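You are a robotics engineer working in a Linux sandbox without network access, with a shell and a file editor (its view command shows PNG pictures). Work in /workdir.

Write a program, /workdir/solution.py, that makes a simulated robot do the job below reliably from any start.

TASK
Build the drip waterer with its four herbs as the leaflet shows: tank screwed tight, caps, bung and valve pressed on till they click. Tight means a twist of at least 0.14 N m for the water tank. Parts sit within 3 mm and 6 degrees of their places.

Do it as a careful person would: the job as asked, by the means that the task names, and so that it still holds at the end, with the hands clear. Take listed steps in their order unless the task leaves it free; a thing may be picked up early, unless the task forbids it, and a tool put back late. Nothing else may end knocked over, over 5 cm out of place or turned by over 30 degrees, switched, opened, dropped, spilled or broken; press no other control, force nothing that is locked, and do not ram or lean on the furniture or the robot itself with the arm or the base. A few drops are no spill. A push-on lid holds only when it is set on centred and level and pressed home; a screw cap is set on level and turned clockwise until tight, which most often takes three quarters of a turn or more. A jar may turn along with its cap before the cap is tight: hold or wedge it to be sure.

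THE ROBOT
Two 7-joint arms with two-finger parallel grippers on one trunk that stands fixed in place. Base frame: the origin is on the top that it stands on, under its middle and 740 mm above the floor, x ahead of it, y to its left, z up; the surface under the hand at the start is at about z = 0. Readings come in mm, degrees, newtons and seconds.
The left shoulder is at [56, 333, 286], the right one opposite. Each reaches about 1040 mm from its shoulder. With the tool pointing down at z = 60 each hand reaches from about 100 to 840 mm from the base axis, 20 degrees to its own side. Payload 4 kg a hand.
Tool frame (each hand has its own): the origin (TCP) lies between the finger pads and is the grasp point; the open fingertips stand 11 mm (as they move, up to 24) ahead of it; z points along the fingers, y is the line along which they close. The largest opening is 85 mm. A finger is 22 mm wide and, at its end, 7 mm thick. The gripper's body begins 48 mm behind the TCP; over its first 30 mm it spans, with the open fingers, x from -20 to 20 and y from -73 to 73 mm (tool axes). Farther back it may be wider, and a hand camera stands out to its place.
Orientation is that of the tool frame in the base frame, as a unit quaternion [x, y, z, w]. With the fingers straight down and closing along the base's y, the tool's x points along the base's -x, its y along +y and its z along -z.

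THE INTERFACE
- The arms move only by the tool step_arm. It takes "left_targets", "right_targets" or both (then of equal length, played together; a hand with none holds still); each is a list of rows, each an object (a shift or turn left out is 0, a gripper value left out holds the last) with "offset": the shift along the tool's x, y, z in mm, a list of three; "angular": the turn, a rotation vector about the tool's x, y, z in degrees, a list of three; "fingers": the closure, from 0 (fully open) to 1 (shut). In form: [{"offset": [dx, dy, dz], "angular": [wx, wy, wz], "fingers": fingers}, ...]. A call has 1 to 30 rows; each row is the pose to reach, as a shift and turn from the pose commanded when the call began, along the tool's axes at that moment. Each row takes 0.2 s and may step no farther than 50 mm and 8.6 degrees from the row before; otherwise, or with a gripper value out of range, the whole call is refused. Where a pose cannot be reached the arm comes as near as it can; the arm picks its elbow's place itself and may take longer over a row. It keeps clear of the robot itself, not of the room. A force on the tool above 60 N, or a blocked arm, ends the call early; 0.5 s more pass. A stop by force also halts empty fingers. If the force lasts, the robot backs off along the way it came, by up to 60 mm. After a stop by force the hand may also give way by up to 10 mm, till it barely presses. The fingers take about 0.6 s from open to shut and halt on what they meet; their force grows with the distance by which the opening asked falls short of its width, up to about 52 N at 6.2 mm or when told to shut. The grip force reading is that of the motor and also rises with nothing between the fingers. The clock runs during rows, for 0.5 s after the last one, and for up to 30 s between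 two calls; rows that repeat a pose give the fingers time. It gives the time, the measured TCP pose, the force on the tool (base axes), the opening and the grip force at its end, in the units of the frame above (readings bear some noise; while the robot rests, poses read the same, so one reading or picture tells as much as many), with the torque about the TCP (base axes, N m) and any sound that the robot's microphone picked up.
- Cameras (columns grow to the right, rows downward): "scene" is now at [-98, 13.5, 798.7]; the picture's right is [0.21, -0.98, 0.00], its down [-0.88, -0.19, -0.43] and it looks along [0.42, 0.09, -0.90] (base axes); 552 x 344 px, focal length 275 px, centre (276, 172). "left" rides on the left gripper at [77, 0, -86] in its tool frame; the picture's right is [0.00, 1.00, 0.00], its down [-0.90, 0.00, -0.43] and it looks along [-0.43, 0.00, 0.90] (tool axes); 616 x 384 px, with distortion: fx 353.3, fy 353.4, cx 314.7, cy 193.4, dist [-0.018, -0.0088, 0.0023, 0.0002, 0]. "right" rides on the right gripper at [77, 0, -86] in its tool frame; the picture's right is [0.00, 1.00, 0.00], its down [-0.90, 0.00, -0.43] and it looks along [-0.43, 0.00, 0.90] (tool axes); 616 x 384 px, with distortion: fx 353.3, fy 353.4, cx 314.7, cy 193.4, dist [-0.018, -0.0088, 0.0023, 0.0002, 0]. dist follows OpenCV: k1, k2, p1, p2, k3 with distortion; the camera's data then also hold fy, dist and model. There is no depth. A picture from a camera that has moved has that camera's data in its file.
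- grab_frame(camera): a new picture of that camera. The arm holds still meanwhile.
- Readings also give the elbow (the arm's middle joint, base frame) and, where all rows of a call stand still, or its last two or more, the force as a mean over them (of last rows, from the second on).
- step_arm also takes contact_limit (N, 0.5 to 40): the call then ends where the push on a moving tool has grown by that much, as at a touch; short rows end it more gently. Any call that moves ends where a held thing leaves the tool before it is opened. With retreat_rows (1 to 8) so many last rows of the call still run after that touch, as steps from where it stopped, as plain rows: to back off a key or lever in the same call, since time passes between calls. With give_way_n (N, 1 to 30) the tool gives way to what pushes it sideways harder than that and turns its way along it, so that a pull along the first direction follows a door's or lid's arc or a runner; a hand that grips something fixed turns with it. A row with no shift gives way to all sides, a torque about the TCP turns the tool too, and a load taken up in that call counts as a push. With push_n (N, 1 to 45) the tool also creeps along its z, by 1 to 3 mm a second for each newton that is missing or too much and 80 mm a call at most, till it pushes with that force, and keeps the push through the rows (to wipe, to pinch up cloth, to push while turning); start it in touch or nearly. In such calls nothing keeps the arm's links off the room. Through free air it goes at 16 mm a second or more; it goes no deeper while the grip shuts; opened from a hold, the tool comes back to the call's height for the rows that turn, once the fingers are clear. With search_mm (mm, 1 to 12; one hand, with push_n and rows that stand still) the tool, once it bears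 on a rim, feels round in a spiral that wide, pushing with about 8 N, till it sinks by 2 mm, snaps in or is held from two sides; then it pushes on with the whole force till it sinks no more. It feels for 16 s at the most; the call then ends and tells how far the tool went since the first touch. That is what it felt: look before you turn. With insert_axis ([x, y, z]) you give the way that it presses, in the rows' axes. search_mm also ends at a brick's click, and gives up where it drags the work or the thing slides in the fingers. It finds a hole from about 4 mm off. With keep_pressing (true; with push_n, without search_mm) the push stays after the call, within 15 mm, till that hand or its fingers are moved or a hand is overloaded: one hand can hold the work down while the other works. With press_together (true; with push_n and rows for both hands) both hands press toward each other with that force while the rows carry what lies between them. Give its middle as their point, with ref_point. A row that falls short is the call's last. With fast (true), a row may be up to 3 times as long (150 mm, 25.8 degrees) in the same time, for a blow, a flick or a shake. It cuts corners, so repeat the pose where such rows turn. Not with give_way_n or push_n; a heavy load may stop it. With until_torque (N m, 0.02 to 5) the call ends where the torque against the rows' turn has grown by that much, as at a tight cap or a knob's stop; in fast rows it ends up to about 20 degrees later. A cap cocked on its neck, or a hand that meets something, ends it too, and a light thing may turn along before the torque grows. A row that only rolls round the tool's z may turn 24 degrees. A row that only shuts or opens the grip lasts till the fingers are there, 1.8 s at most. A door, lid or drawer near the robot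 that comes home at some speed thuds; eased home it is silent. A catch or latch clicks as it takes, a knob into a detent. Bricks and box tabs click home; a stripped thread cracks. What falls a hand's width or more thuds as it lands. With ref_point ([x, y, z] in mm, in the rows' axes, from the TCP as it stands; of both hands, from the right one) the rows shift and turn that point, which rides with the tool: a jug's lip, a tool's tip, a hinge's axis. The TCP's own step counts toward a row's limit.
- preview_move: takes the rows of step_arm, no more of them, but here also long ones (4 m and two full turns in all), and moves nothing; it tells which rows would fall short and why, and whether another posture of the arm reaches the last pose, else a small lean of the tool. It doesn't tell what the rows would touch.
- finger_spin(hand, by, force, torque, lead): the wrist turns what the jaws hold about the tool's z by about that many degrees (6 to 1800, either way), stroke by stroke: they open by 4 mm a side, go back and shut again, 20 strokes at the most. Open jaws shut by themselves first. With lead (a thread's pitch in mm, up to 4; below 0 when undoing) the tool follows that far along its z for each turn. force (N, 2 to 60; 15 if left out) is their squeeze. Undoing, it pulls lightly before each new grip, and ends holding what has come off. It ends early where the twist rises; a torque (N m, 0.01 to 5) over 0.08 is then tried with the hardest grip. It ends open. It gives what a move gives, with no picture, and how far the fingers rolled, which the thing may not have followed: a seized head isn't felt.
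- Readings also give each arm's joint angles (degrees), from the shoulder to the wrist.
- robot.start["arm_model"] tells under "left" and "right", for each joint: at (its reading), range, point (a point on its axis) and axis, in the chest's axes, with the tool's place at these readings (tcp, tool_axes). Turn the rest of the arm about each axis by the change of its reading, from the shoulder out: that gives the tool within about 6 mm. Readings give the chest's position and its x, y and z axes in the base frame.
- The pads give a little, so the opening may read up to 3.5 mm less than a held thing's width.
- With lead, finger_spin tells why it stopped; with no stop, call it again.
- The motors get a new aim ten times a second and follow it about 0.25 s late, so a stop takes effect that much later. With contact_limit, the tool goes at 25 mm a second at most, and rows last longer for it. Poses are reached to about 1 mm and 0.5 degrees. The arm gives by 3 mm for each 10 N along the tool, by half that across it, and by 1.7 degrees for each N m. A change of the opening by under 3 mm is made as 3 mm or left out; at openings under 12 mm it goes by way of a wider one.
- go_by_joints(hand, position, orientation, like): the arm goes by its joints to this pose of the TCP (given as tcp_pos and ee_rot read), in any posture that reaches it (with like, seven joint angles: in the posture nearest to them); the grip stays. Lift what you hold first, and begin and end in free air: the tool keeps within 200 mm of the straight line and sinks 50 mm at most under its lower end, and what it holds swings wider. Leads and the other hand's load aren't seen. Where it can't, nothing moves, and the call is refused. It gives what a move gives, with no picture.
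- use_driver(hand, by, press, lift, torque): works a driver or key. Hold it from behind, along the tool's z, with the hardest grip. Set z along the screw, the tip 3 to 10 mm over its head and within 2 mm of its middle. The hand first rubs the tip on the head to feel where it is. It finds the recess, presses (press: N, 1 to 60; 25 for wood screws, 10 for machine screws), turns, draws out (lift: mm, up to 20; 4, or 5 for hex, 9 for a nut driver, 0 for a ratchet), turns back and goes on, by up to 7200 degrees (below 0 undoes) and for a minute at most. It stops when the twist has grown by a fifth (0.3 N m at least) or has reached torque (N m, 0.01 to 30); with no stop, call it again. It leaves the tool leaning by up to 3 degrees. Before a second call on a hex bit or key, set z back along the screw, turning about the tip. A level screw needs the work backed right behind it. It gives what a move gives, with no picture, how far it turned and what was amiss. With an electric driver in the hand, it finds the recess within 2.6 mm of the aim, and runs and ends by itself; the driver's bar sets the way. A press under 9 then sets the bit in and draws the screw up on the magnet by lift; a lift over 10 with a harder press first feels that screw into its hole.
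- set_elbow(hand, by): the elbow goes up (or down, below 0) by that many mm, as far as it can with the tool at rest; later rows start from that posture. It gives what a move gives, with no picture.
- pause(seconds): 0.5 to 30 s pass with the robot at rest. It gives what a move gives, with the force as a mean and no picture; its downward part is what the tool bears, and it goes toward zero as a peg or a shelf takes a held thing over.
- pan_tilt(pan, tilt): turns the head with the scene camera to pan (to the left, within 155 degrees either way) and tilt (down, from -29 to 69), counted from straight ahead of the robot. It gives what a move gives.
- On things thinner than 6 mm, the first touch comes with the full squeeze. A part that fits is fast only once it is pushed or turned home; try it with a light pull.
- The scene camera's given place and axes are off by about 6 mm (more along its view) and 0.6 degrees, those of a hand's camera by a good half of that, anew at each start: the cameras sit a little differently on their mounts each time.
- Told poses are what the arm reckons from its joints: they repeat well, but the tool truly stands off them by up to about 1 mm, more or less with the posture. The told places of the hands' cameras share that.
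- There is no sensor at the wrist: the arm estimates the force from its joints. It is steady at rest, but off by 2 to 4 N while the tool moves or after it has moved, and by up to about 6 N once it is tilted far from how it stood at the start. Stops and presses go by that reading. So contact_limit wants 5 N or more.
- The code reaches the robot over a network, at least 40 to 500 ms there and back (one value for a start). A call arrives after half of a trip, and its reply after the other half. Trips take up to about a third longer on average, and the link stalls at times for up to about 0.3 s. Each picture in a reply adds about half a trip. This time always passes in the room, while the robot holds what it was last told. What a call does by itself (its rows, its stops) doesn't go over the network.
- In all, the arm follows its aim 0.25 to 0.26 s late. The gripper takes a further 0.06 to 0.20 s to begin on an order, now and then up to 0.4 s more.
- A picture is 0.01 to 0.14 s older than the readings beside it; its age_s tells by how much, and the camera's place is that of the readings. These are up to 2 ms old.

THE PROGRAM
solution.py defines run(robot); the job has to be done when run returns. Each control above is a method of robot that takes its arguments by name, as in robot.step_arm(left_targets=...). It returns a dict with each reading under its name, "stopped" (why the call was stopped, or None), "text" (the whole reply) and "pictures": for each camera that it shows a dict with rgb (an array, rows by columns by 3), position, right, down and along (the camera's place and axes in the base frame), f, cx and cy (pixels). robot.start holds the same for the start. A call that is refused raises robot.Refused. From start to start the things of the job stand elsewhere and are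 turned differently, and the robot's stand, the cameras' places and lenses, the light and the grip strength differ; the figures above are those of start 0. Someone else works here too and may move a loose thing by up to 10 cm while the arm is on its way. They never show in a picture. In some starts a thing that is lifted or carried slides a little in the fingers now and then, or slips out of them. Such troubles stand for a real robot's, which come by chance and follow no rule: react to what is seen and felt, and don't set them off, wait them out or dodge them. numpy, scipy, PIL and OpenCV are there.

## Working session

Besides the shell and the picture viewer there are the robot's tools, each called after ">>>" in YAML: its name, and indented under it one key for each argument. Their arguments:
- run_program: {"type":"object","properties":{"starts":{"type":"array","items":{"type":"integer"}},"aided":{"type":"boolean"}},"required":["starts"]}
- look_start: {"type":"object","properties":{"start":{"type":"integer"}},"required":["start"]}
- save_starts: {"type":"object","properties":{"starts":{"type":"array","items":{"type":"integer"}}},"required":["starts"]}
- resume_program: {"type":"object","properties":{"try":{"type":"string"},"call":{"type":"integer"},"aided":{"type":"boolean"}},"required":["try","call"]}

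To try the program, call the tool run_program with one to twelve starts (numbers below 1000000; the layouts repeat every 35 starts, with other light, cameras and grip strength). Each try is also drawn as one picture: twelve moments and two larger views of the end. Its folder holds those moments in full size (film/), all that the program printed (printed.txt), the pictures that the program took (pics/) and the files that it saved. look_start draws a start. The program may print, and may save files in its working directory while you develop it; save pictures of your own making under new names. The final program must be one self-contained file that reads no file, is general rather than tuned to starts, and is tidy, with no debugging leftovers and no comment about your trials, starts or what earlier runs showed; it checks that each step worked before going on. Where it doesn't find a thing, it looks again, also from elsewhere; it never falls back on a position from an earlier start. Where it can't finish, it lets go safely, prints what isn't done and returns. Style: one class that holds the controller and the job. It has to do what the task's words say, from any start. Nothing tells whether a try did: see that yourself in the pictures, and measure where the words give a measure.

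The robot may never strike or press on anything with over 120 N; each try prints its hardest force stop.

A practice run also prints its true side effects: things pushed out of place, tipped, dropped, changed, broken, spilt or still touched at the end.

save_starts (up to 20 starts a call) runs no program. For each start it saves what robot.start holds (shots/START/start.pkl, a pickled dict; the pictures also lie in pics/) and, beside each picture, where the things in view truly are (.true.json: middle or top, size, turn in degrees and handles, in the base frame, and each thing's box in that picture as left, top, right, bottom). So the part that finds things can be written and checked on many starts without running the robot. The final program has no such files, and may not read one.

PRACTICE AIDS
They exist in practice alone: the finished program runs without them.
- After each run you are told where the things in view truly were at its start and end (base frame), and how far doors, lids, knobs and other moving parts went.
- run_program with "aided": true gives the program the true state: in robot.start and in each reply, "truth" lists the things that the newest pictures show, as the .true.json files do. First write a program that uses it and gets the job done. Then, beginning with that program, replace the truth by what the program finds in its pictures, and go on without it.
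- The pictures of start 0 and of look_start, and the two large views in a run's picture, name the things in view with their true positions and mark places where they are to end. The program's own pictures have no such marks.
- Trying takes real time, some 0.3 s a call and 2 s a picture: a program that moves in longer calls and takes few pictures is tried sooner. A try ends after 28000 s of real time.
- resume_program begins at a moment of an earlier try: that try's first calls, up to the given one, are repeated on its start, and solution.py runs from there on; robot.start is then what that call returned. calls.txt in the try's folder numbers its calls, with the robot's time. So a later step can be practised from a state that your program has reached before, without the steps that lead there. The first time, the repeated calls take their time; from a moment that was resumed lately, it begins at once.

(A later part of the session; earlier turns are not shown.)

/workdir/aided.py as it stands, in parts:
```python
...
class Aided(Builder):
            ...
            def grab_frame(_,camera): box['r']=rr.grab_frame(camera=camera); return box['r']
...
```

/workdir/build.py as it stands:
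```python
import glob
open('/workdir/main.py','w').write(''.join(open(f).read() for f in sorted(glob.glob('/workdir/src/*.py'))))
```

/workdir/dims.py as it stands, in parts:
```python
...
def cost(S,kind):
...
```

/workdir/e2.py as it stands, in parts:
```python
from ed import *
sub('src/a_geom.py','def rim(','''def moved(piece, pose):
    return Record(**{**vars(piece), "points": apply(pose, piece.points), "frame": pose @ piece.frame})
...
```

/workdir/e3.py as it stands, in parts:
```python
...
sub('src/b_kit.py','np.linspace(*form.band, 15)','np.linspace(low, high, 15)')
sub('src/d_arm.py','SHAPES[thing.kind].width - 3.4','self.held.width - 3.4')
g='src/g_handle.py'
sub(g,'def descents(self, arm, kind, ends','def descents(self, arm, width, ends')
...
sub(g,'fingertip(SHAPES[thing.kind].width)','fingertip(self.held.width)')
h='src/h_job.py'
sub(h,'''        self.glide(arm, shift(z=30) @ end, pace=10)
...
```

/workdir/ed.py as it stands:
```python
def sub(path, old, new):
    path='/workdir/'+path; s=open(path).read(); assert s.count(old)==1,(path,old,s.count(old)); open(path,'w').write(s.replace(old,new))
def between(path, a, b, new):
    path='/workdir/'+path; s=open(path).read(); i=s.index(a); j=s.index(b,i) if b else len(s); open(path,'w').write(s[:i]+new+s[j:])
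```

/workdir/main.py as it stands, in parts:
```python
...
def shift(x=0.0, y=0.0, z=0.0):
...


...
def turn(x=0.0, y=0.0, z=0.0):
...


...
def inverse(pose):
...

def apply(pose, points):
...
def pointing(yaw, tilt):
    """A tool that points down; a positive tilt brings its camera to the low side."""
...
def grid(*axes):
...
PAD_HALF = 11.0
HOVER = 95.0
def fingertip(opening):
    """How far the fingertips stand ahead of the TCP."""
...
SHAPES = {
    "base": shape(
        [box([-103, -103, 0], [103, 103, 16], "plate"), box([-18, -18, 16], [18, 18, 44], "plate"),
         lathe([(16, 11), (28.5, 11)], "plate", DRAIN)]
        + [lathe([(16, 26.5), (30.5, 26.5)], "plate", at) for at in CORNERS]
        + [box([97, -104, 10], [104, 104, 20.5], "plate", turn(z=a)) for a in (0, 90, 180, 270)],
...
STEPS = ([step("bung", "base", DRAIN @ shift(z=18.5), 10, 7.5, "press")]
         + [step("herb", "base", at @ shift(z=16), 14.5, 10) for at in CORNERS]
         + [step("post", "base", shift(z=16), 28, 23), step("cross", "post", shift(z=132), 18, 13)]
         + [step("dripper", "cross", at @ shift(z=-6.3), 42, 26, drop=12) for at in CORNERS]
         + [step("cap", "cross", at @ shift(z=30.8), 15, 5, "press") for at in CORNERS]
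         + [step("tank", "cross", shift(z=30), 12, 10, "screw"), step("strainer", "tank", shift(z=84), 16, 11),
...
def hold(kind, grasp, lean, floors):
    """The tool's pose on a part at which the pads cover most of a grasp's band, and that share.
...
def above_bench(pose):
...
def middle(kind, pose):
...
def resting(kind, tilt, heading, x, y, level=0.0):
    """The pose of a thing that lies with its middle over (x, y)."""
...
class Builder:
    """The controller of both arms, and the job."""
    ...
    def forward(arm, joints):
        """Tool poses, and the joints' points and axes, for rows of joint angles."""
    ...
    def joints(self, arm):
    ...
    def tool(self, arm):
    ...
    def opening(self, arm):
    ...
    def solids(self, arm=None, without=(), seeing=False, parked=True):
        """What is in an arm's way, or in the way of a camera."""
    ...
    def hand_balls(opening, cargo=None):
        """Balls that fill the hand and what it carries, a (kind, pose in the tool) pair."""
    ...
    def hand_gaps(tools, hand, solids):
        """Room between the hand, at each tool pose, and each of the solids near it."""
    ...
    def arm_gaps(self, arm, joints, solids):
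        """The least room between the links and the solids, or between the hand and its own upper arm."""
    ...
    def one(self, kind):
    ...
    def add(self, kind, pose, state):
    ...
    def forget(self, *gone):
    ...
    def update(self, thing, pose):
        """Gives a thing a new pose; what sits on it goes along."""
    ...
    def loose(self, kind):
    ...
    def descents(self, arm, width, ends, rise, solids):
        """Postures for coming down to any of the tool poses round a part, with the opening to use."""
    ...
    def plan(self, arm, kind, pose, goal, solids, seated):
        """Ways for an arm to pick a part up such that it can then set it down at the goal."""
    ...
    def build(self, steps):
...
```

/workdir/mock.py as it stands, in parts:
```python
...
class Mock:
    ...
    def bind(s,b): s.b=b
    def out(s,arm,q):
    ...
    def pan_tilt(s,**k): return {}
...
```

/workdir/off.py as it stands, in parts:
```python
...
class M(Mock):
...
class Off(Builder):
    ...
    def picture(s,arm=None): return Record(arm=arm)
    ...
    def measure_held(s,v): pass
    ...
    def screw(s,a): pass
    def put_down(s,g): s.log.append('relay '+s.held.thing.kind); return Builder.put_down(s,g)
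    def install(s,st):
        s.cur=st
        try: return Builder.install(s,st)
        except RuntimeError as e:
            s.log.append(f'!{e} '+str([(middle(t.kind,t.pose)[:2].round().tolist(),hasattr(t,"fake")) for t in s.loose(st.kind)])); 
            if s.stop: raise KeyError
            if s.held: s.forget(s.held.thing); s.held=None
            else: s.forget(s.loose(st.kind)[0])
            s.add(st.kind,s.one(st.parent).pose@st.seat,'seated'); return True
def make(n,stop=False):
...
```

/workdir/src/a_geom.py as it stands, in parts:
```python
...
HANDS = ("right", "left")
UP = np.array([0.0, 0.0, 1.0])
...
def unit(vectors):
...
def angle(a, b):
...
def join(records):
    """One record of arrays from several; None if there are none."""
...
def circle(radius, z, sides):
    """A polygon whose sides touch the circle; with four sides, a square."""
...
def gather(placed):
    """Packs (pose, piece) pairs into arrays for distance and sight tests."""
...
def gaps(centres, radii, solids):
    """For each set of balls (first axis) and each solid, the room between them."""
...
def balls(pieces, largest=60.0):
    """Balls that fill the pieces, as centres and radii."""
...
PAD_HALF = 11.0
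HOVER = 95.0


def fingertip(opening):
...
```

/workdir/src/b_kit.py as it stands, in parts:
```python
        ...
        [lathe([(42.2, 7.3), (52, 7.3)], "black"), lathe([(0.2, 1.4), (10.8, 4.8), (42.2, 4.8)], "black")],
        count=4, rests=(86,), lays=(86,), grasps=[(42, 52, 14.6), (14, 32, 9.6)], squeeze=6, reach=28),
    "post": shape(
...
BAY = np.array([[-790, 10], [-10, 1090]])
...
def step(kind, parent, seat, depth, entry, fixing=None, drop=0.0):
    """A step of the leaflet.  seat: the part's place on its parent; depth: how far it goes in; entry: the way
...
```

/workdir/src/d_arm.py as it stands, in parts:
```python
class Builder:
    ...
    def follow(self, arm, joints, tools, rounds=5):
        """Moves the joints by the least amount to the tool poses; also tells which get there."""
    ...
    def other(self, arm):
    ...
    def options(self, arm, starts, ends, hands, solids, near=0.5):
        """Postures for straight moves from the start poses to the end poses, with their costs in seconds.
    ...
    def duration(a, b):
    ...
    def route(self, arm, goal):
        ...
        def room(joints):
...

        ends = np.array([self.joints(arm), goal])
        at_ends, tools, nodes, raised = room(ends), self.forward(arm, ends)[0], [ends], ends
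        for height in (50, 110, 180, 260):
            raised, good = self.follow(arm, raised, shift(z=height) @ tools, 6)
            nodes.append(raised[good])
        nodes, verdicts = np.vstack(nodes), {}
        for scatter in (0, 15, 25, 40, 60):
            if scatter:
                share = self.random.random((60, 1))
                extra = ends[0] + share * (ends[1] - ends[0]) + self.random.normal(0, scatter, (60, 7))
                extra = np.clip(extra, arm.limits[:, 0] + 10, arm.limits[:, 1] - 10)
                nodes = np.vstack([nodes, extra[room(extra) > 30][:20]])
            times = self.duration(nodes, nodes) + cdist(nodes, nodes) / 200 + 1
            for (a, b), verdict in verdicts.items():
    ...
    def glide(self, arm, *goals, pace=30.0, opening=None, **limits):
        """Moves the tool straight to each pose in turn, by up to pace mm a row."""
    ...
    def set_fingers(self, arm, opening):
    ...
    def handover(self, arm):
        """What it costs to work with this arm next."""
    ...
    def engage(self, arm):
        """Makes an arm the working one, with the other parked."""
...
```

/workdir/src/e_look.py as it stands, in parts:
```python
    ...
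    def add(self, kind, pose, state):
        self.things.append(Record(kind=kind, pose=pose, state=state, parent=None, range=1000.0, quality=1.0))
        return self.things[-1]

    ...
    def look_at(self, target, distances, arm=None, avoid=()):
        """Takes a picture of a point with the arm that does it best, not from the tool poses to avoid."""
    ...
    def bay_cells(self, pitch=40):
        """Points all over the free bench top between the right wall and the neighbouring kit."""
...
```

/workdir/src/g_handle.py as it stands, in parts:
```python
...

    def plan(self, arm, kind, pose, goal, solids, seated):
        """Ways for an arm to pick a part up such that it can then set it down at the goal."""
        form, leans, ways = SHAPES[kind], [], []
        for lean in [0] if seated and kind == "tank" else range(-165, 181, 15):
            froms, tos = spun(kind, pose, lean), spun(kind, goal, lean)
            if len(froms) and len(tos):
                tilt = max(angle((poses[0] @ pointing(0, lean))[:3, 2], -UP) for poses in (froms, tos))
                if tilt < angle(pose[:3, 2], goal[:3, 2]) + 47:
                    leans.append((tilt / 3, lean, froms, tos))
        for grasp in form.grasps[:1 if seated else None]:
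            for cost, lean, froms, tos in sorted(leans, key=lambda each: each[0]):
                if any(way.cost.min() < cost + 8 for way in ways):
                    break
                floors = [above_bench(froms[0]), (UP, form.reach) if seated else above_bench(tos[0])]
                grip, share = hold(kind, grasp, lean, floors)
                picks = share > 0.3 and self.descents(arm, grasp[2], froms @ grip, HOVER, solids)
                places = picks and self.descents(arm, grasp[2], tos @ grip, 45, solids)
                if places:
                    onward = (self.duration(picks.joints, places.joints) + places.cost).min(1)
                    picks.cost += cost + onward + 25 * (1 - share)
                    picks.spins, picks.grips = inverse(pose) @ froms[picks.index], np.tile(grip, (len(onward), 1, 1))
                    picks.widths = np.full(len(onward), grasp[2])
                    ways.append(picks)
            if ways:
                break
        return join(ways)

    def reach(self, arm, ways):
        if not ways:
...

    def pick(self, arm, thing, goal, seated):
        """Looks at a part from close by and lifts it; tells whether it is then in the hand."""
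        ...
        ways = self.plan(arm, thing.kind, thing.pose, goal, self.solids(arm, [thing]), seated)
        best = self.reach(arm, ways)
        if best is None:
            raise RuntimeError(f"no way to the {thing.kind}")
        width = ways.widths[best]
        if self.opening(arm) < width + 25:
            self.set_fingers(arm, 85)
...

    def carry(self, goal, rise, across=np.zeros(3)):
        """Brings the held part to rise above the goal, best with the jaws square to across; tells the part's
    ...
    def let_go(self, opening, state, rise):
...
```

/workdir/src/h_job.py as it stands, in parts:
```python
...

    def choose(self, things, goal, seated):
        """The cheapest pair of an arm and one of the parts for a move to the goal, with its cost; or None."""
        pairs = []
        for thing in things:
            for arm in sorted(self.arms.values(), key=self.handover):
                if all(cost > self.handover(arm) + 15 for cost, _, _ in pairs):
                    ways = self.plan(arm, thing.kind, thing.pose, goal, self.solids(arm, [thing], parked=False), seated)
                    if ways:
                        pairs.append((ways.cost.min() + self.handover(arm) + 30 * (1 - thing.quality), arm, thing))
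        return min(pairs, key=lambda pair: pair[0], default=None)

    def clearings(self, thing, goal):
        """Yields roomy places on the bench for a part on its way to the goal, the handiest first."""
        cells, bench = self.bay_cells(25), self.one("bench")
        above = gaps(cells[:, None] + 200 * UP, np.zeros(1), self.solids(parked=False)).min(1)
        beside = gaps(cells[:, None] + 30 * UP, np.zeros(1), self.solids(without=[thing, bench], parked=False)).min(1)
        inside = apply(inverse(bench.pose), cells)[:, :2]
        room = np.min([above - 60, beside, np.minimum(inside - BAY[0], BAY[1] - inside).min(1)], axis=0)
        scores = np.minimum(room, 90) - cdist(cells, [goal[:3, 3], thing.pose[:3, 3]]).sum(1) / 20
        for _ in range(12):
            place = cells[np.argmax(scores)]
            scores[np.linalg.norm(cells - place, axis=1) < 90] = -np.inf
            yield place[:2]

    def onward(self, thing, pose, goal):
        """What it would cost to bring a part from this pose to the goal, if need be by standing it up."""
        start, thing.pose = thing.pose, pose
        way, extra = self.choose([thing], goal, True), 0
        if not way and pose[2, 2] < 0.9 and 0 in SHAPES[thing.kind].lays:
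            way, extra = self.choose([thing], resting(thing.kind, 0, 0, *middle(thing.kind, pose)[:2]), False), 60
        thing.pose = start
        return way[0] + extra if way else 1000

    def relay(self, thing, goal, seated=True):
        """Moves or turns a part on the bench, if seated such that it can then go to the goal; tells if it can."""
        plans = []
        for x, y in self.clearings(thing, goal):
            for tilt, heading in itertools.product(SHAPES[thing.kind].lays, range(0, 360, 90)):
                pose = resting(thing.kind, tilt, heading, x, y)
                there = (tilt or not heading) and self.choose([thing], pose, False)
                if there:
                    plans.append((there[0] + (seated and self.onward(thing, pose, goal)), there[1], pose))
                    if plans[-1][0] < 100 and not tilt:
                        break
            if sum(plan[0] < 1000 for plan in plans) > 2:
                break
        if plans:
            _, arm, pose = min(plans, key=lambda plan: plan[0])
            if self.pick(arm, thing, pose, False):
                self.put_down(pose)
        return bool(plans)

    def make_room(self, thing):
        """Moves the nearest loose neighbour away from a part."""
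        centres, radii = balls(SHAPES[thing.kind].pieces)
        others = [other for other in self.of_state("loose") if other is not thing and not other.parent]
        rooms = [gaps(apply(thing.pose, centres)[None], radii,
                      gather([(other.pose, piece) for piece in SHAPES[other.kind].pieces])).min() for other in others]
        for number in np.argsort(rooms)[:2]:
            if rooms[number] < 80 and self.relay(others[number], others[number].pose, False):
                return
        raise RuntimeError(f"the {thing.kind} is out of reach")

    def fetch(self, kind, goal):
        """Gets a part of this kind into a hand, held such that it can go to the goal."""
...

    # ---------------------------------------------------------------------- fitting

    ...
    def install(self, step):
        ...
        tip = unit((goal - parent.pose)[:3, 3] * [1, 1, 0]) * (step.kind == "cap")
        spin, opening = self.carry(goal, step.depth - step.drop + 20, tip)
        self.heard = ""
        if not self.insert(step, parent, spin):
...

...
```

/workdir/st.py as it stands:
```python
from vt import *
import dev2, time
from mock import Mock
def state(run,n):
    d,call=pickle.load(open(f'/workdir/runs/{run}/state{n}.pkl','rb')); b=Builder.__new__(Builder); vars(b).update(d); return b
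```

View /workdir/tmp/a.png

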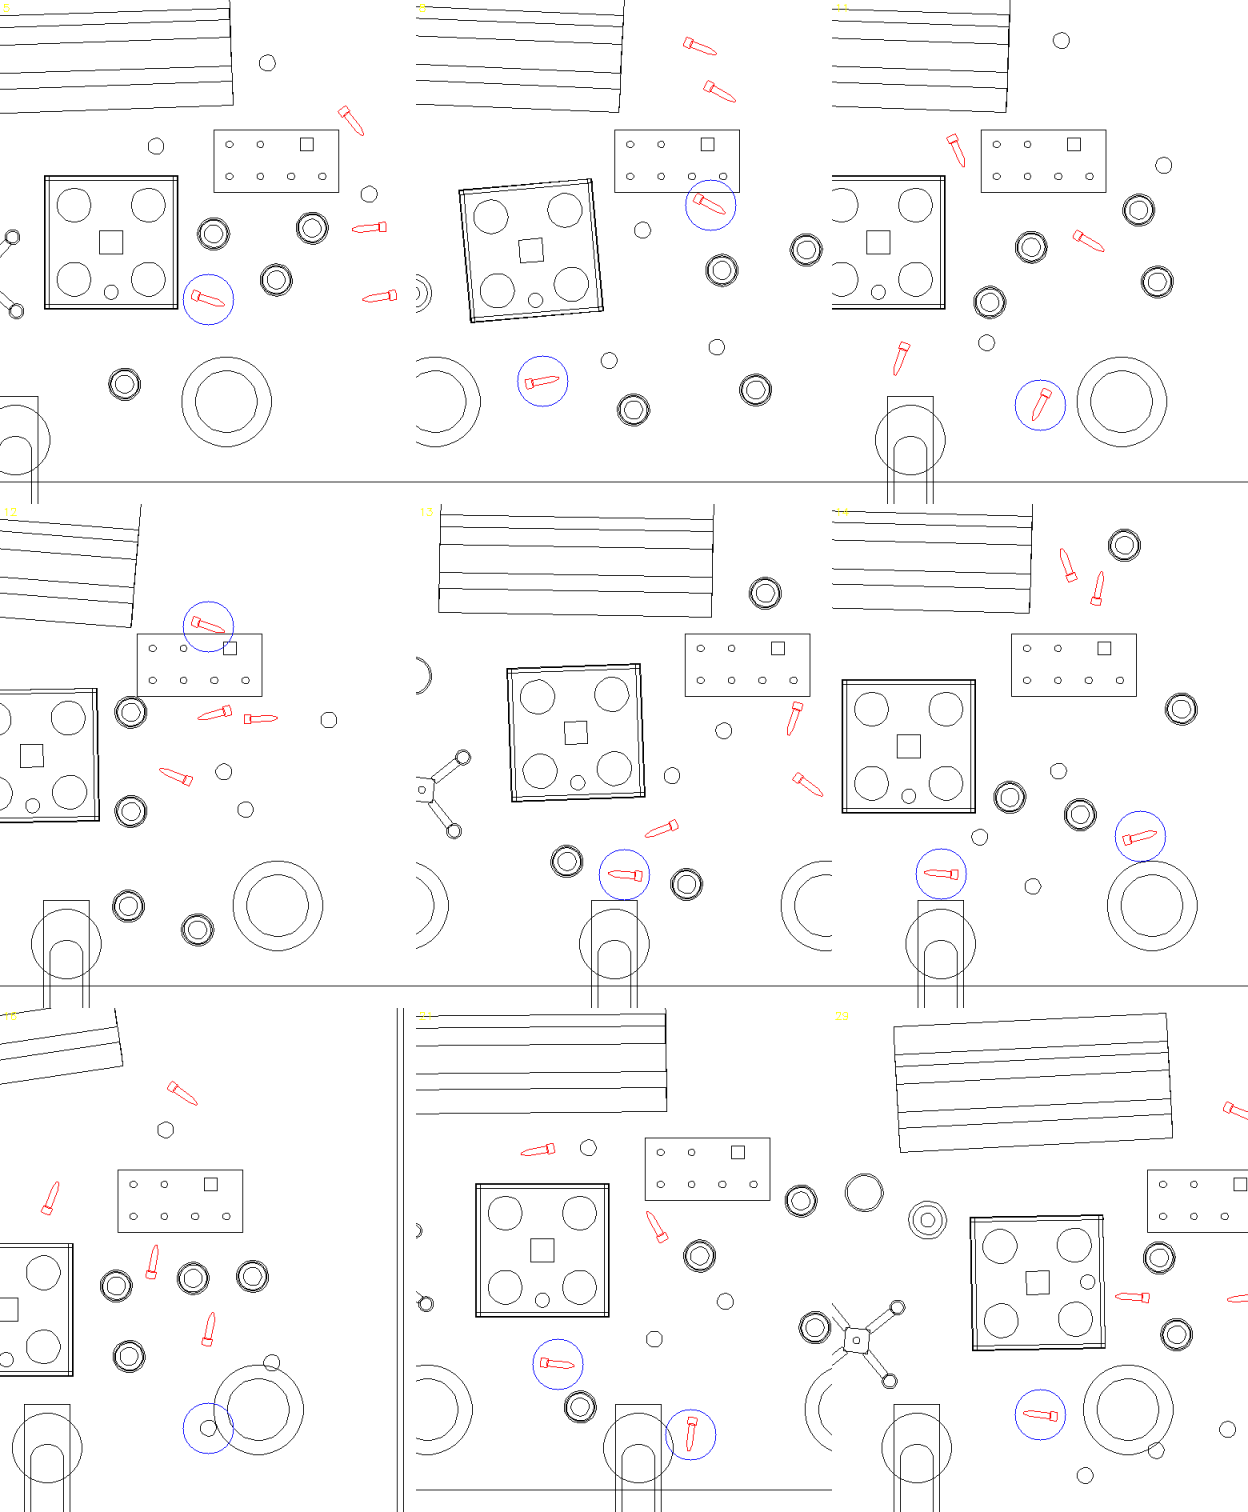

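```bash
cd /workdir; cat > t39.py <<'E'
import off, sys, pickle
from main import *
for n in map(int,sys.argv[1:]):
    b=off.make(n); k=[0]
    def install(st,b=b,n=n):
        try: return Builder.install(b,st)
        except RuntimeError as e:
            d={a:v for a,v in vars(b).items() if a not in('robot','install')}; d['readings']={a:v for a,v in b.readings.items() if a!='pictures'}
            i=next(j for j,x in enumerate(STEPS) if x is st); pickle.dump((d,i),open(f'tmp/hard{n}_{i}.pkl','wb')); print(n,i,e,flush=True)
            if b.held: b.forget(b.held.thing); b.held=None
            else: b.forget(b.loose(st.kind)[0])
            b.add(st.kind,b.one(st.parent).pose@st.seat,'seated'); return True
    b.install=install; b.build(STEPS)
E
export OMP_NUM_THREADS=1; (python3 t39.py 14 5 16 29 13 19 > tmp/h1.txt 2>&1 &) ; timeout 570 python3 t39.py 8 11 12 21 22 > tmp/h2.txt 2>&1; cat tmp/h1.txt tmp/h2.txt; python3 - <<'E'
from st import *
b=state('021_start2',15); a=b.arms['right']; print(a.limits,a.lengths,a.shoulder)
E
```

```text
14 9 the dripper is out of reach
14 10 the dripper is out of reach
14 15 the tank is out of reach
16 14 no way to the cap
29 9 no way for the dripper to its place
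29 11 no way to the cap
13 10 the dripper is out of reach
19 15 no way to the tank
8 9 the dripper is out of reach
8 10 the dripper is out of reach
11 10 the dripper is out of reach
12 0 no way to the bung
12 10 the dripper is out of reach
21 9 the dripper is out of reach
21 10 the dripper is out of reach
[[-175.  175.]
 [ -55.  126.]
 [-175.  175.]
 [   2.  145.]
 [-175.  175.]
 [-117.  117.]
 [-175.  175.]] [420.8 314.3 309.5] [  60.  -330.   285.7]
```

```bash
cd /workdir; cat > e1.py <<'E'
from ed import *
between('src/b_kit.py','def hold(','def above_bench(','''def hold(kind, grasp, lean, floors):
    """The tool's pose on a part at which the pads cover most of a grasp's band, and that share.

    floors: (normal, level) pairs, in the part's frame, that the fingers have to stay above.
    """
    form, (low, high, width) = SHAPES[kind], grasp
    tip = fingertip(width)
    places = grid(np.arange(-24.0, 25), np.arange(low - 25, high + 25))
    tools = np.tile(pointing(0, lean), (len(places), 1, 1))
    tools[:, [0, 2], 3] = places
    into = inverse(tools)
    band = apply(into, grid([0], [0], np.linspace(low, high, 15)))
    share = ((np.abs(band[..., 0]) < PAD_HALF - 0.5) & (np.abs(band[..., 2] - tip + 18) < 17.5)).mean(1)
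    share *= apply(into, form.points[::4])[..., 2].min(1) > -42
    tips = apply(tools, grid([-PAD_HALF, PAD_HALF], [-width / 2 - 4, width / 2 + 4], [tip]))
    for normal, level in floors:
        share *= (tips @ normal).min(1) >= level
    best = np.argmax(share - 0.004 * np.linalg.norm(band.mean(1) - [0, 0, tip - 14], axis=1))
    return tools[best], share[best]


def spun(kind, pose, lean, roll=0):
    """The poses, the same but for a turn about the part's axis, from which it can be held with this lean
    and with the jaws' line this far off level."""
    poses = pose @ np.array([turn(z=spin) for spin in range(0, 360, 90 if SHAPES[kind].square else 15)])
    tools = poses @ pointing(0, lean)
    return poses[(np.abs(np.abs(tools[:, 2, 1]) - np.sin(np.radians(roll))) < 0.12) & (tools[:, 2, 2] < 0.1)]


''')
E
python3 e1.py; python3 build.py; cat > hard.py <<'E'
from main import *
import off, pickle, glob, time
from mock import Mock
np.set_printoptions(precision=1,suppress=True,linewidth=200)
def load(name):
    d,i=pickle.load(open(f'tmp/hard{name}.pkl','rb')); b=off.Off.__new__(off.Off); vars(b).update(d); b.robot=off.M(int(name.split('_')[0])); b.robot.bind(b); b.stop=True; b.log=[]
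    st=STEPS[i]; return b,st,shift(z=st.drop)@b.one(st.parent).pose@st.seat
ALL=['8_9','11_10','12_10','13_10','14_9','14_15','21_9','16_14','29_9','29_11','19_15','12_0']
E
cat > t40.py <<'E'
from hard import *
for name in ALL[:7]:
    b,st,goal=load(name)
    for th in b.loose(st.kind):
        print(name,th.kind,middle(th.kind,th.pose),th.pose[:3,2])
        gs=list(SHAPES[th.kind].grasps)+([(2,18,9.6)] if th.kind=='dripper' else [])
        for arm in b.arms.values():
            sol=b.solids(arm,[th],parked=False); out=''
            for gi,g in enumerate(gs):
              for roll in (0,15,30):
                o=''
                for lean in range(-165,181,15):
                    f=spun(th.kind,th.pose,lean,roll)
                    if not len(f): continue
                    grip,sh=hold(th.kind,g,lean,[above_bench(f[0])])
                    if sh<=.3: continue
                    p=b.descents(arm,g[2],f@grip,HOVER,sol)
                    if p: o+=f' {lean}:{p.cost.min():.0f}'
                    elif arm.hand=='right' and b.hand_gaps(f@grip,b.hand_balls(g[2]+7),sol).min(1).max()>0.5: o+=f' ({lean})'
                if o: out+=f' |g{gi}r{roll}'+o
            print('  ',arm.hand,out[:330])
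E
OMP_NUM_THREADS=1 python3 t40.py
```

```text
8_9 dripper [  92.  -498.     6.2] [-0.2  1.   0.1]
   right  |g0r0 -135:5 -120:6 -105:10 (-90) (90) 105:9 120:6 |g0r15 -135:6 -120:7 -105:9 (-90) (75) (90) 105:8 120:6 |g1r0 -135:6 -120:6 -105:8 (-90) (90) 105:7 120:6 135:9 |g1r15 (-90) (-75) (75) (90) |g2r0 -105:7 (-90) (-75) (75) (90) 105:6
   left 
8_9 dripper [ 367.  -760.     6.2] [0.5 0.9 0.1]
   right  |g1r15 -75:15 75:15 |g2r0 -105:7 -90:8 -75:8 75:8 90:9 105:7
   left 
11_10 dripper [  54.  -203.     6.2] [ 0.9 -0.4  0.1]
   right  |g0r0 (-135) (-120) (-105) (90) (105) (120) (135) |g0r15 (-150) -135:14 (-120) (-90) (-75) (-60) (-45) (30) (45) (60) (75) (90) (120) 135:13 |g1r0 (-120) (-105) (-90) (90) (105) (120) |g1r15 (-90) (-75) (75) (90) |g2r0 (-105) (-90) (90) (105)
   left 
12_10 dripper [ 496.  -222.     6.2] [0.3 0.9 0.1]
   right 
   left 
13_10 dripper [108.  -16.    6.2] [-0.1 -1.   0.1]
   right  |g0r0 (-60) (60) |g0r15 (-150) (-60) (-45) (45) (60) |g1r0 (-150) (-135) (-45) (45) (135)
   left  |g0r15 -60:11 60:11
14_9 dripper [110.    0.    6.2] [-0.1 -1.   0.1]
   right  |g0r0 (-150) (-45) (45) |g0r15 (-150) (-45) (45) |g1r0 (-150) (-135) (135)
   left 
14_9 dripper [ 168.  -312.     6.2] [-0.3  1.   0.1]
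   right  |g0r0 (-45) (30) (45) |g0r15 (-135) (-120) (-105) (-90) (-75) (-60) -45:8 30:12 45:9 (60) (75) (90) (105) (120) (135) |g1r0 (-120) (30) (120) |g1r15 (-90) (-75) (75) (90) |g2r0 (105)
   left  |g0r15 -45:8 30:11 45:8
14_15 tank [ 146.5 -429.5   29.5] [-0.6  0.8  0. ]
   right  |g0r0 (105) |g0r15 (-120) (90) (105) (120) |g0r30 -120:11 (-105) (90) (105) 120:10 |g1r0 (90) |g1r15 (-105) (-90) (90) (105) |g1r30 (-120) -105:9 (-90) (75) (90) 105:8 (120)
   left  |g1r30 90:5
21_9 dripper [131.  126.    6.2] [0.1 1.  0.1]
   right  |g0r0 (-135) (-120) -105:14 -90:7 (-75) (75) 90:7 105:15 (120) |g0r15 (-150) -135:13 -120:14 -105:11 -90:9 -75:10 -60:17 60:18 75:9 90:8 105:11 120:13 135:13 |g1r0 (-135) (-120) -105:14 -90:8 -75:9 75:9 90:9 105:15 |g1r15 -90:10 -75:9 75:8 90:10 |g2r0 -105:15 -90:10 -75:6 (-60) (60) 75:6 90:10 105:16
   left  |g0r0 -135:19 -105:15 105:15 |g0r15 -150:15 -135:11 -120:15 -105:12 -90:12 90:10 105:12 120:13 135:11 |g1r0 -105:15 105:15 |g1r15 -90:12 90:12 |g2r0 -105:16 -90:13 90:13 105:16
21_9 dripper [ 21.  -82.    6.2] [ 1.  -0.1  0.1]
   right  |g0r0 (-45) (30) (45) |g0r15 (-60) (-45) (30) (45) (60) |g1r0 (30)
   left 
```

```bash
cd /workdir; cat > t41.py <<'E'
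from hard import *
for name in ['16_14','29_9','29_11','19_15','12_0']:
    b,st,goal=load(name); print(name,'held',b.held and (b.held.arm.hand,b.tool(b.held.arm)[:3,3],b.tool(b.held.arm)[:3,2],b.joints(b.held.arm)),[(h,a.parked,b.joints(a).round().tolist()) for h,a in b.arms.items()])
    for th in b.loose(st.kind) if not b.held else []:
        for arm in b.arms.values():
          for parked in (False,True):
            w=b.plan(arm,th.kind,th.pose,goal,b.solids(arm,[th],parked=parked),True)
            if w:
                i=np.argmin(w.cost); q=w.joints[i:i+1]; T=b.forward(arm,q)[0]; sol=b.solids(arm)
                print('  ',middle(th.kind,th.pose),arm.hand,parked,len(w.cost),'%.0f'%w.cost[i],q[0].round(),T[0,:3,2],'room hand %.0f (open %.0f: %.0f) arm %.0f'%(b.hand_gaps(T,b.hand_balls(w.opening[i]),sol).min(),b.opening(arm),b.hand_gaps(T,b.hand_balls(b.opening(arm)),sol).min(),b.arm_gaps(arm,q,sol)[0]))
E
OMP_NUM_THREADS=1 python3 t41.py
```

```text
16_14 held None [('right', False, [49.0, 43.0, -25.0, 73.0, -4.0, 108.0, -30.0]), ('left', True, [34.0, -36.0, 27.0, 92.0, 45.0, 103.0, -52.0])]
   [  31. -252.   10.] right False 2 55 [163.  34.  32. 135.  -3.  58.  24.] [ 0.6 -0.4 -0.7] room hand 10 (open 40: 10) arm 14
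   [  31. -252.   10.] right True 2 55 [163.  34.  32. 135.  -3.  58.  24.] [ 0.6 -0.4 -0.7] room hand 10 (open 40: 10) arm 14
29_9 held ('right', array([ 531.6, -488. ,  122.6]), array([ 0. ,  0.1, -1. ]), array([  9.5,  44.6,  52.3,  93.2, -42.7,  64.2, -57.4])) [('right', False, [10.0, 45.0, 52.0, 93.0, -43.0, 64.0, -57.0]), ('left', True, [34.0, -36.0, 27.0, 92.0, 45.0, 103.0, 128.0])]
29_11 held None [('right', True, [34.0, -36.0, 27.0, 92.0, 45.0, 103.0, -52.0]), ('left', False, [61.0, 46.0, -51.0, 80.0, 69.0, 102.0, 48.0])]
   [ -43. -263.   10.] right False 251 36 [  -2.  -26. -137.  134.  -10.   57.   26.] [ 0.4 -0.2 -0.9] room hand 49 (open 15: 49) arm 61
   [ -43. -263.   10.] right True 251 37 [  -2.  -26. -137.  134.  -10.   57.   26.] [ 0.4 -0.2 -0.9] room hand 49 (open 15: 49) arm 61
   [ -43. -263.   10.] left False 52 29 [ 70.  79. -97.  82. -85. -95. -78.] [ 0.1 -0.2 -1. ] room hand 17 (open 30: 17) arm 25
   [ -43. -263.   10.] left True 52 29 [ 70.  79. -97.  82. -85. -95. -78.] [ 0.1 -0.2 -1. ] room hand 17 (open 30: 17) arm 25
   [  29. -486.   10.] right False 736 32 [-134.   79. -102.  129.   45.  103.  -72.] [-0.1  0.5 -0.9] room hand 81 (open 15: 79) arm 61
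   [  29. -486.   10.] right True 736 33 [-134.   79. -102.  129.   45.  103.  -72.] [-0.1  0.5 -0.9] room hand 81 (open 15: 79) arm 61
   [  -4. -374.   10.] right False 88 40 [-104.   43.   57.  134.  -20.   67.   39.] [ 0.6  0.4 -0.7] room hand 18 (open 15: 15) arm 48
   [  -4. -374.   10.] right True 88 40 [-120.   34.   32.  134.  -10.   62.   21.] [ 0.6  0.4 -0.7] room hand 18 (open 15: 15) arm 53
   [ 66.5 160.5  10. ] right False 640 25 [ 51.  67. -85.  92.  67.  85.  46.] [-0. -0. -1.] room hand -30 (open 15: -30) arm -55
   [ 66.5 160.5  10. ] left False 250 33 [  24.   79. -102.  128.   45.   87.   80.] [-0.3  0.4 -0.9] room hand 12 (open 30: 12) arm 57
   [ 66.5 160.5  10. ] left True 250 33 [  24.   79. -102.  128.   45.   87.   80.] [-0.3  0.4 -0.9] room hand 12 (open 30: 12) arm 57
19_15 held None [('right', True, [-22.0, -22.0, -13.0, 91.0, -13.0, 81.0, 15.0]), ('left', False, [-114.0, 35.0, -148.0, 91.0, 46.0, 101.0, -50.0])]
   [ 281.5 -289.5   50. ] left False 290 21 [ 53.  70. -77.  41.  68.  97. -33.] [-0.  0. -1.] room hand 40 (open 40: 40) arm 8
12_0 held None [('right', False, [-50.0, 14.0, -78.0, 91.0, 13.0, 87.0, 151.0]), ('left', True, [34.0, -36.0, 27.0, 92.0, 45.0, 103.0, 128.0])]
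   [146.5 380.5  12.5] right False 29 31 [ 49.  81. -74.  40.  28.  73.  77.] [-0.6  0.3 -0.7] room hand 8 (open 85: 8) arm 62
   [146.5 380.5  12.5] left False 290 32 [-77.  63. -95. 136.  38.  81. -72.] [-0.5 -0.2 -0.9] room hand 26 (open 85: 26) arm 48
   [146.5 380.5  12.5] left True 290 32 [-77.  63. -95. 136.  38.  81. -72.] [-0.5 -0.2 -0.9] room hand 26 (open 85: 26) arm 48
```

```bash
cd /workdir; cat > e1.py <<'E'
from ed import *
sub('src/b_kit.py','grasps=[(42, 52, 14.6), (14, 32, 9.6)]','grasps=[(42, 52, 14.6), (14, 32, 9.6), (2, 18, 9.6)]')
sub('src/e_look.py','''        self.things.append(Record(kind=kind, pose=pose, state=state, parent=None, range=1000.0, quality=1.0))
''','''        self.things.append(Record(kind=kind, pose=pose, state=state, parent=None, range=1000.0, quality=1.0,
                                  misses=dict.fromkeys(HANDS, 0)))
''')
between('src/g_handle.py','    def plan(','    def reach(','''    def plan(self, arm, kind, pose, goal, solids, seated):
        """Ways for an arm to pick a part up such that it can then set it down at the goal."""
        form, slants, ways = SHAPES[kind], [], []
        for lean, roll in itertools.product([0] if seated and kind == "tank" else range(-165, 181, 15), (0, 15, 30)):
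            froms, tos = spun(kind, pose, lean, roll), spun(kind, goal, lean)
            if len(froms) and len(tos):
                tilt = max(angle((poses[0] @ pointing(0, lean))[:3, 2], -UP) for poses in (froms, tos))
                if tilt < angle(pose[:3, 2], goal[:3, 2]) + 47:
                    slants.append((tilt / 3 + roll, lean, froms, tos))
        for grasp in form.grasps[:1 if seated else None]:
            for cost, lean, froms, tos in sorted(slants, key=lambda each: each[0]):
                if any(way.cost.min() < cost + 8 for way in ways):
                    break
                floors = [above_bench(froms[0]), (UP, form.reach) if seated else above_bench(tos[0])]
                grip, share = hold(kind, grasp, lean, floors)
                picks = share > 0.3 and self.descents(arm, grasp[2], froms @ grip, HOVER, solids)
                places = picks and self.descents(arm, grasp[2], tos @ grip, 50, solids)
                if places:
                    onward = (self.duration(picks.joints, places.joints) + places.cost).min(1)
                    picks.cost += cost + onward + 25 * (1 - share)
                    picks.spins, picks.grips = inverse(pose) @ froms[picks.index], np.tile(grip, (len(onward), 1, 1))
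                    picks.widths = np.full(len(onward), grasp[2])
                    ways.append(picks)
            if ways:
                break
        return join(ways)

''')
sub('src/g_handle.py','''        best = self.reach(arm, ways)
        if best is None:
            raise RuntimeError(f"no way to the {thing.kind}")
        width = ways.widths[best]
''','''        if ways:
            ways.cost += 5 * thing.misses[arm.hand] * self.random.random(len(ways.cost))
        best = self.reach(arm, ways)
        thing.misses[arm.hand] += PATIENCE if best is None else 1
        if best is None:
            return False
        width = ways.widths[best]
''')
sub('src/a_geom.py','HOVER = 95.0\n','HOVER = 95.0\nPATIENCE = 4\n')
sub('src/g_handle.py','''        if best is None:
            raise RuntimeError(f"no way for the {thing.kind} to its place")
        return inverse(goal) @ poses[ways.index[best]], ways.opening[best]
''','''        return None if best is None else (inverse(goal) @ poses[ways.index[best]], ways.opening[best])
''')
between('src/g_handle.py','    def put_down(',None,'''    def put_down(self, goals):
        """Sets the held part on the bench, at the first of the goals that it can be brought to."""
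        arm, thing = self.held.arm, self.held.thing
        for goal in goals:
            there = self.carry(goal, 50)
            if there:
                self.measure_held(self.picture(arm))
                end = goal @ there[0] @ inverse(self.held.grip)
                self.glide(arm, shift(z=10) @ end, shift(z=-1) @ end, pace=10, contact_limit=5)
                thing.pose = goal
                self.let_go(there[1], "loose", HOVER)
                return
        raise RuntimeError(f"there is no place to put the {thing.kind} down")
''')
between('src/h_job.py','    def choose(','    def onward(','''    def choose(self, things, goal, seated):
        """The cheapest pair of an arm and one of the parts for a move to the goal, with its cost; or None."""
        pairs = []
        for thing, arm in itertools.product(things, sorted(self.arms.values(), key=self.handover)):
            extra = self.handover(arm) + 8 * max(0, thing.misses[arm.hand] - 1)
            if thing.misses[arm.hand] < PATIENCE and all(cost > extra + 15 for cost, _, _ in pairs):
                ways = self.plan(arm, thing.kind, thing.pose, goal, self.solids(arm, [thing], parked=False), seated)
                if ways:
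                    pairs.append((ways.cost.min() + extra + 30 * (1 - thing.quality), arm, thing))
        return min(pairs, key=lambda pair: pair[0], default=None)

    def room_at(self, places, thing):
        """How much room a hand would have round a part at these places on the bench."""
        bench = self.one("bench")
        above = gaps(places[:, None] + 200 * UP, np.zeros(1), self.solids(without=[thing], parked=False)).min(1)
        beside = gaps(places[:, None] + 30 * UP, np.zeros(1), self.solids(without=[thing, bench], parked=False)).min(1)
        inside = apply(inverse(bench.pose), places)[:, :2]
        return np.min([above - 60, beside, np.minimum(inside - BAY[0], BAY[1] - inside).min(1)], axis=0)

    def clearings(self, thing, goal):
        """Yields resting poses at roomy places for a part on its way to the goal, the handiest first."""
        cells = self.bay_cells(25)
        scores = np.minimum(self.room_at(cells, thing), 90) - cdist(cells, [goal[:3, 3], thing.pose[:3, 3]]).sum(1) / 20
        for _ in range(12):
            place = cells[np.argmax(scores)]
            scores[np.linalg.norm(cells - place, axis=1) < 90] = -np.inf
            for tilt in SHAPES[thing.kind].lays:
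                for heading in range(0, 360 if tilt else 1, 90):
                    yield resting(thing.kind, tilt, heading, *place[:2])

''')
between('src/h_job.py','    def onward(','    # ---------------------------------------------------------------------- fitting','''    def onward(self, thing, pose, goal):
        """What it would cost to bring a part from this pose to the goal, if need be by standing it up."""
        start, misses = thing.pose, thing.misses
        thing.pose, thing.misses = pose, dict.fromkeys(HANDS, 0)
        way, extra = self.choose([thing], goal, True), 0
        if not way and pose[2, 2] < 0.9 and 0 in SHAPES[thing.kind].lays:
            way, extra = self.choose([thing], resting(thing.kind, 0, 0, *middle(thing.kind, pose)[:2]), False), 60
        thing.pose, thing.misses = start, misses
        return way[0] + extra if way else 1000

    def relay(self, thing, goal):
        """Moves or turns a part on the bench such that it can then go to the goal; tells if there is a way."""
        plans = []
        for number, pose in enumerate(self.clearings(thing, goal)):
            there = self.choose([thing], pose, False)
            if there:
                plans.append((there[0] + self.onward(thing, pose, goal), there[1], pose))
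            costs = sorted(plan[0] for plan in plans if plan[0] < 1000)
            if len(costs) > 3 or (costs and costs[0] < 70) or (number > 15 and not plans):
                break
        if plans:
            _, arm, pose = min(plans, key=lambda plan: plan[0])
            if self.pick(arm, thing, pose, False):
                self.put_down(itertools.chain([pose], self.clearings(thing, goal)))
                thing.misses = dict.fromkeys(HANDS, 0)
        return bool(plans)

    def shoves(self, thing, way):
        """Poses of the shut hand, with its tips on the bench, from which it can push a part along a way."""
        hand, centre = self.hand_balls(0), middle(thing.kind, thing.pose) * [1, 1, 0]
        tools = np.array([turn(z=a) @ turn(y=tilt) @ pointing(yaw, 0) for a, tilt in [(0, 0)] + list(
            itertools.product(range(0, 360, 45), (20, 38, 55))) for yaw in range(0, 360, 90)])
        tips = apply(tools, grid([-PAD_HALF, PAD_HALF], [-7, 7], [fingertip(0)]))
        tools[:, :3, 3] = centre - tips.mean(1) * [1, 1, 0] + (1.5 - tips[..., 2:].min(1)) * UP
        body = gather([(thing.pose, piece) for piece in SHAPES[thing.kind].pieces])
        for _ in range(40):
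            tools[self.hand_gaps(tools, hand, body).min(1) < 3, :3, 3] -= 2.5 * unit(way)
        solids = self.solids(without=[thing], parked=False)
        for move in (0.3 * way, 0.6 * way, way, way + 50 * UP):
            tools = tools[self.hand_gaps(shift(*move) @ tools, hand, solids).min(1) > 1] if len(tools) else tools
        return tools

    def nudge(self, thing):
        """Pushes a part that can't be gripped a little way toward more room; tells if there is a way."""
        ways, hand = 60 * unit(circle(1, 0, 24)), self.hand_balls(0)
        centre, (inner, radii) = middle(thing.kind, thing.pose), balls(SHAPES[thing.kind].pieces)
        passed = apply(thing.pose, inner) + np.linspace(0, ways, 5).reshape(-1, 1, 3)
        free = gaps(passed, radii, self.solids(without=[thing, self.one("bench")], parked=False)).min(1).reshape(5, -1)
        scores = self.room_at(centre * [1, 1, 0] + 1.5 * ways, thing) + 10 * self.random.random(len(ways))
        for way in ways[[k for k in np.argsort(-scores) if free[1:, k].min() > min(free[0, k], 3) - 1.5][:12]]:
            tools = self.shoves(thing, way)
            for arm in sorted(self.arms.values(), key=self.handover) if len(tools) else []:
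                solids = self.solids(arm, parked=self.other(arm).parked)
                found = self.options(arm, shift(z=HOVER) @ tools, tools, (hand, hand), solids)
                if found:
                    last, good = self.follow(arm, found.joints, shift(*way) @ tools[found.index], 6)
                    found.cost += angle(tools[found.index, :3, 2], -UP) / 4
                    found.cost[~good | (self.arm_gaps(arm, last, solids) < 12)] = np.inf
                if found and np.isfinite(found.cost.min()):
                    self.engage(arm)
                    self.set_fingers(arm, 0)
                    best = self.reach(arm, found)
                    if best is not None:
                        self.shove(arm, thing, tools[found.index[best]], way)
                        return True
        return False

    def shove(self, arm, thing, start, way):
        """Comes down behind a part, pushes it along, and looks where it has got to."""
        hover = self.tool(arm)
        self.glide(arm, shift(z=25) @ start, pace=20)
        if not self.glide(arm, start, pace=5, contact_limit=6)["stopped"] or self.tool(arm)[2, 3] < start[2, 3] + 2:
            self.glide(arm, shift(*way + UP) @ self.tool(arm), pace=5, contact_limit=10)
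            thing.pose = shift(*0.8 * (self.tool(arm) - start)[:3, 3] * [1, 1, 0]) @ thing.pose
        self.glide(arm, shift(*-5 * unit(way)) @ self.tool(arm), shift(z=40) @ self.tool(arm), hover, pace=15)
        thing.range, thing.misses = 1000.0, dict.fromkeys(HANDS, 0)
        view = self.look_at(middle(thing.kind, thing.pose), (260, 320))
        if view:
            self.spot(view)

    def fetch(self, kind, goal):
        """Gets a part of this kind into a hand, held such that it can go to the goal."""
        centre = goal[:3, 3]
        for _ in range(10):
            if not self.loose(kind):
                self.search(kind, centre * [1, 1, 0])
            things = self.loose(kind)
            best = self.choose(things, goal, True)
            thing = best[2] if best else things[self.random.integers(len(things))]
            centre = thing.pose[:3, 3]
            if best and self.pick(best[1], thing, goal, True):
                return
            if not best and not self.relay(thing, goal) and not self.nudge(thing):
                self.forget(thing)
                raise RuntimeError(f"the {kind} is out of reach")
        raise RuntimeError(f"no {kind} could be picked up")

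''')
sub('src/h_job.py','''        spin, opening = self.carry(goal, step.depth - step.drop + 20, tip)
''','''        there = self.carry(goal, step.depth - step.drop + 20, tip)
        if not there:
            self.put_down(self.clearings(thing, goal))
            return False
        spin, opening = there
''')
sub('src/d_arm.py','''        for height in (50, 110, 180, 260):
            raised, good = self.follow(arm, raised, shift(z=height) @ tools, 6)
            nodes.append(raised[good])
        nodes, verdicts = np.vstack(nodes), {}
        for scatter in (0, 15, 25, 40, 60):
            if scatter:
                share = self.random.random((60, 1))
                extra = ends[0] + share * (ends[1] - ends[0]) + self.random.normal(0, scatter, (60, 7))
                extra = np.clip(extra, arm.limits[:, 0] + 10, arm.limits[:, 1] - 10)
                nodes = np.vstack([nodes, extra[room(extra) > 30][:20]])
''','''        for height in (50, 110, 180, 260):
            raised, good = self.follow(arm, raised, shift(z=height) @ tools, 6)
            nodes.append(raised[good])
        nodes, verdicts = np.vstack(nodes), {}
        for scatter in (0, 10, 20, 30, 45, 15, 60):
            if scatter:
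                share = np.clip(self.random.uniform(-0.4, 1.4, (80, 1)), 0, 1)
                extra = ends[0] + share * (ends[1] - ends[0]) + self.random.normal(0, scatter, (80, 7))
                extra = np.clip(extra, arm.limits[:, 0] + 10, arm.limits[:, 1] - 10)
                nodes = np.vstack([nodes, extra[room(extra) > 30][:24]])
''')
sub('off.py','''    def put_down(s,g): s.log.append('relay '+s.held.thing.kind); return Builder.put_down(s,g)
''','''    def put_down(s,g): s.log.append('relay '+s.held.thing.kind); return Builder.put_down(s,g)
    def spot(s,v): pass
    def search(s,k,c): raise RuntimeError('lost '+k)
    def shove(s,arm,t,st,way): s.log.append(f'nudge {t.kind} {arm.hand} {middle(t.kind,t.pose)[:2].round()} by {way[:2].round()} tool {st[:3,2].round(1)}'); s.robot.width=0; return Builder.shove(s,arm,t,st,way)
''')
sub('off.py',"            else: s.forget(s.loose(st.kind)[0])\n","")
sub('hard.py',"b.stop=True; b.log=[]","b.stop=True; b.log=[]; [vars(t).setdefault('misses',dict.fromkeys(HANDS,0)) for t in b.things]")
E
python3 e1.py; python3 build.py; cat > t42.py <<'E'
from hard import *
import sys
for name in sys.argv[1:]:
    b,st,goal=load(name); t=time.process_time(); i=next(j for j,x in enumerate(STEPS) if x is st); b.stop=False
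    ok=b.build([x for x in STEPS[i:] if x.kind==st.kind]); print(name,ok,'cpu %.0f sim %.0f'%(time.process_time()-t,b.robot.t),b.log,flush=True)
E
export OMP_NUM_THREADS=1; (timeout 560 python3 t42.py 8_9 11_10 12_10 13_10 14_15 12_0 > tmp/h1.txt 2>&1 &) ; timeout 560 python3 t42.py 14_9 21_9 16_14 29_9 29_11 19_15 > tmp/h2.txt 2>&1; sleep 15; cat tmp/h1.txt tmp/h2.txt | cut -c1-400
```

```text
8_9 True cpu 26 sim 88 ['relay dripper', 'relay dripper']
11_10 True cpu 145 sim 46 ['nudge dripper right [  54. -203.] by [55. 23.] tool [-0.4 -0.4 -0.8]']
14_9 True cpu 68 sim 66 ['nudge dripper left [110.   0.] by [ 23. -55.] tool [-0.4  0.4 -0.8]']
21_9 True cpu 51 sim 23 ['!the dripper is out of reach []']
16_14 True cpu 14 sim 70 ['nudge cap left [  31. -252.] by [-55.  23.] tool [-0.4 -0.4 -0.8]']
29_9 True cpu 18 sim 102 ['relay dripper', 'relay dripper']
29_11 True cpu 11 sim 131 []
19_15 True cpu 5 sim 93 ['relay tank', 'relay tank', 'relay tank', 'relay tank', 'relay tank', '!no tank could be picked up [([282.0, -290.0], True)]']
```

```bash
cd /workdir; pkill -f t42.py; cat tmp/h1.txt | cut -c1-300; cat > solution.py <<'E'
import numpy as np, cv2
def run(robot):
    ims=[]
    for pan in (80,0,-70,-145):
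        robot.pan_tilt(pan=pan,tilt=-25); ims.append(robot.grab_frame(camera='scene')['pictures']['scene']['rgb'][...,::-1])
    cv2.imwrite('up.png',np.vstack([np.hstack(ims[:2]),np.hstack(ims[2:])]))
E
```

```text
8_9 True cpu 26 sim 88 ['relay dripper', 'relay dripper']
11_10 True cpu 145 sim 46 ['nudge dripper right [  54. -203.] by [55. 23.] tool [-0.4 -0.4 -0.8]']
12_10 True cpu 51 sim 0 ['!the dripper is out of reach []']
13_10 True cpu 1 sim 30 []
```

>>> run_program:
  starts: [19]

```text
start 19: the program ran to its end; ended at 9 s after 8 calls; force stops 0; side effects: none; picture: runs/030_start19/film.png
truly, at the start (base frame, mm): waterer base middle [223.0, 142.0, 22.0], turned -90.0 degrees; square post middle [462.0, -155.0, 79.0], turned -90.0 degrees; pipe cross middle [305.0, 371.0, 21.0], turned -98.0 degrees; potted herb middle [410.0, -300.0, 42.0], turned 92.0 degrees; dripper middle [462.0, 205.0, 6.0], turned 179.0 degrees; potted herb middle [314.0, -113.0, 42.0], turned -120.0 degrees; dripper middle [130.0, -133.0, 6.0], turned 22.0 degrees; potted herb middle [279.0, -26.0, 42.0], turned -61.0 degrees; dripper middle [144.0, -73.0, 6.0], turned 104.0 degrees; potted herb middle [565.0, -118.0, 42.0], turned 101.0 degrees; dripper middle [580.0, -216.0, 6.0], turned -171.0 degrees; tank strainer middle [540.0, 443.0, 16.0], turned -53.0 degrees; tank lid middle [439.0, 294.0, 15.0], turned -112.0 degrees; dripper cap middle [82.0, -157.0, 10.0], turned 105.0 degrees; dripper cap middle [344.0, -319.0, 10.0], turned -70.0 degrees; dripper cap middle [446.0, 135.0, 10.0], turned -3.0 degrees
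truly, at the end (base frame, mm): square post middle [462.0, -155.0, 79.0], turned -90.0 degrees; potted herb middle [410.0, -300.0, 42.0], turned 92.0 degrees; dripper middle [462.0, 205.0, 6.0], turned 179.0 degrees; potted herb middle [565.0, -118.0, 42.0], turned 101.0 degrees; dripper middle [580.0, -216.0, 6.0], turned -171.0 degrees; tank strainer middle [540.0, 443.0, 16.0], turned -53.0 degrees; tank lid middle [439.0, 294.0, 15.0], turned -112.0 degrees; dripper cap middle [344.0, -319.0, 10.0], turned -70.0 degrees; dripper cap middle [446.0, 135.0, 10.0], turned -3.0 degrees; water tank middle [350.0, 525.0, 30.0], turned 142.0 degrees; air valve middle [480.0, -251.0, 9.0], turned 177.0 degrees; drain bung middle [382.0, 125.0, 13.0], turned 98.0 degrees; corked cutting middle [406.0, 625.0, 55.0], turned -90.0 degrees; waterer leaflet middle [605.0, 161.0, 133.0], turned -90.0 degrees
```

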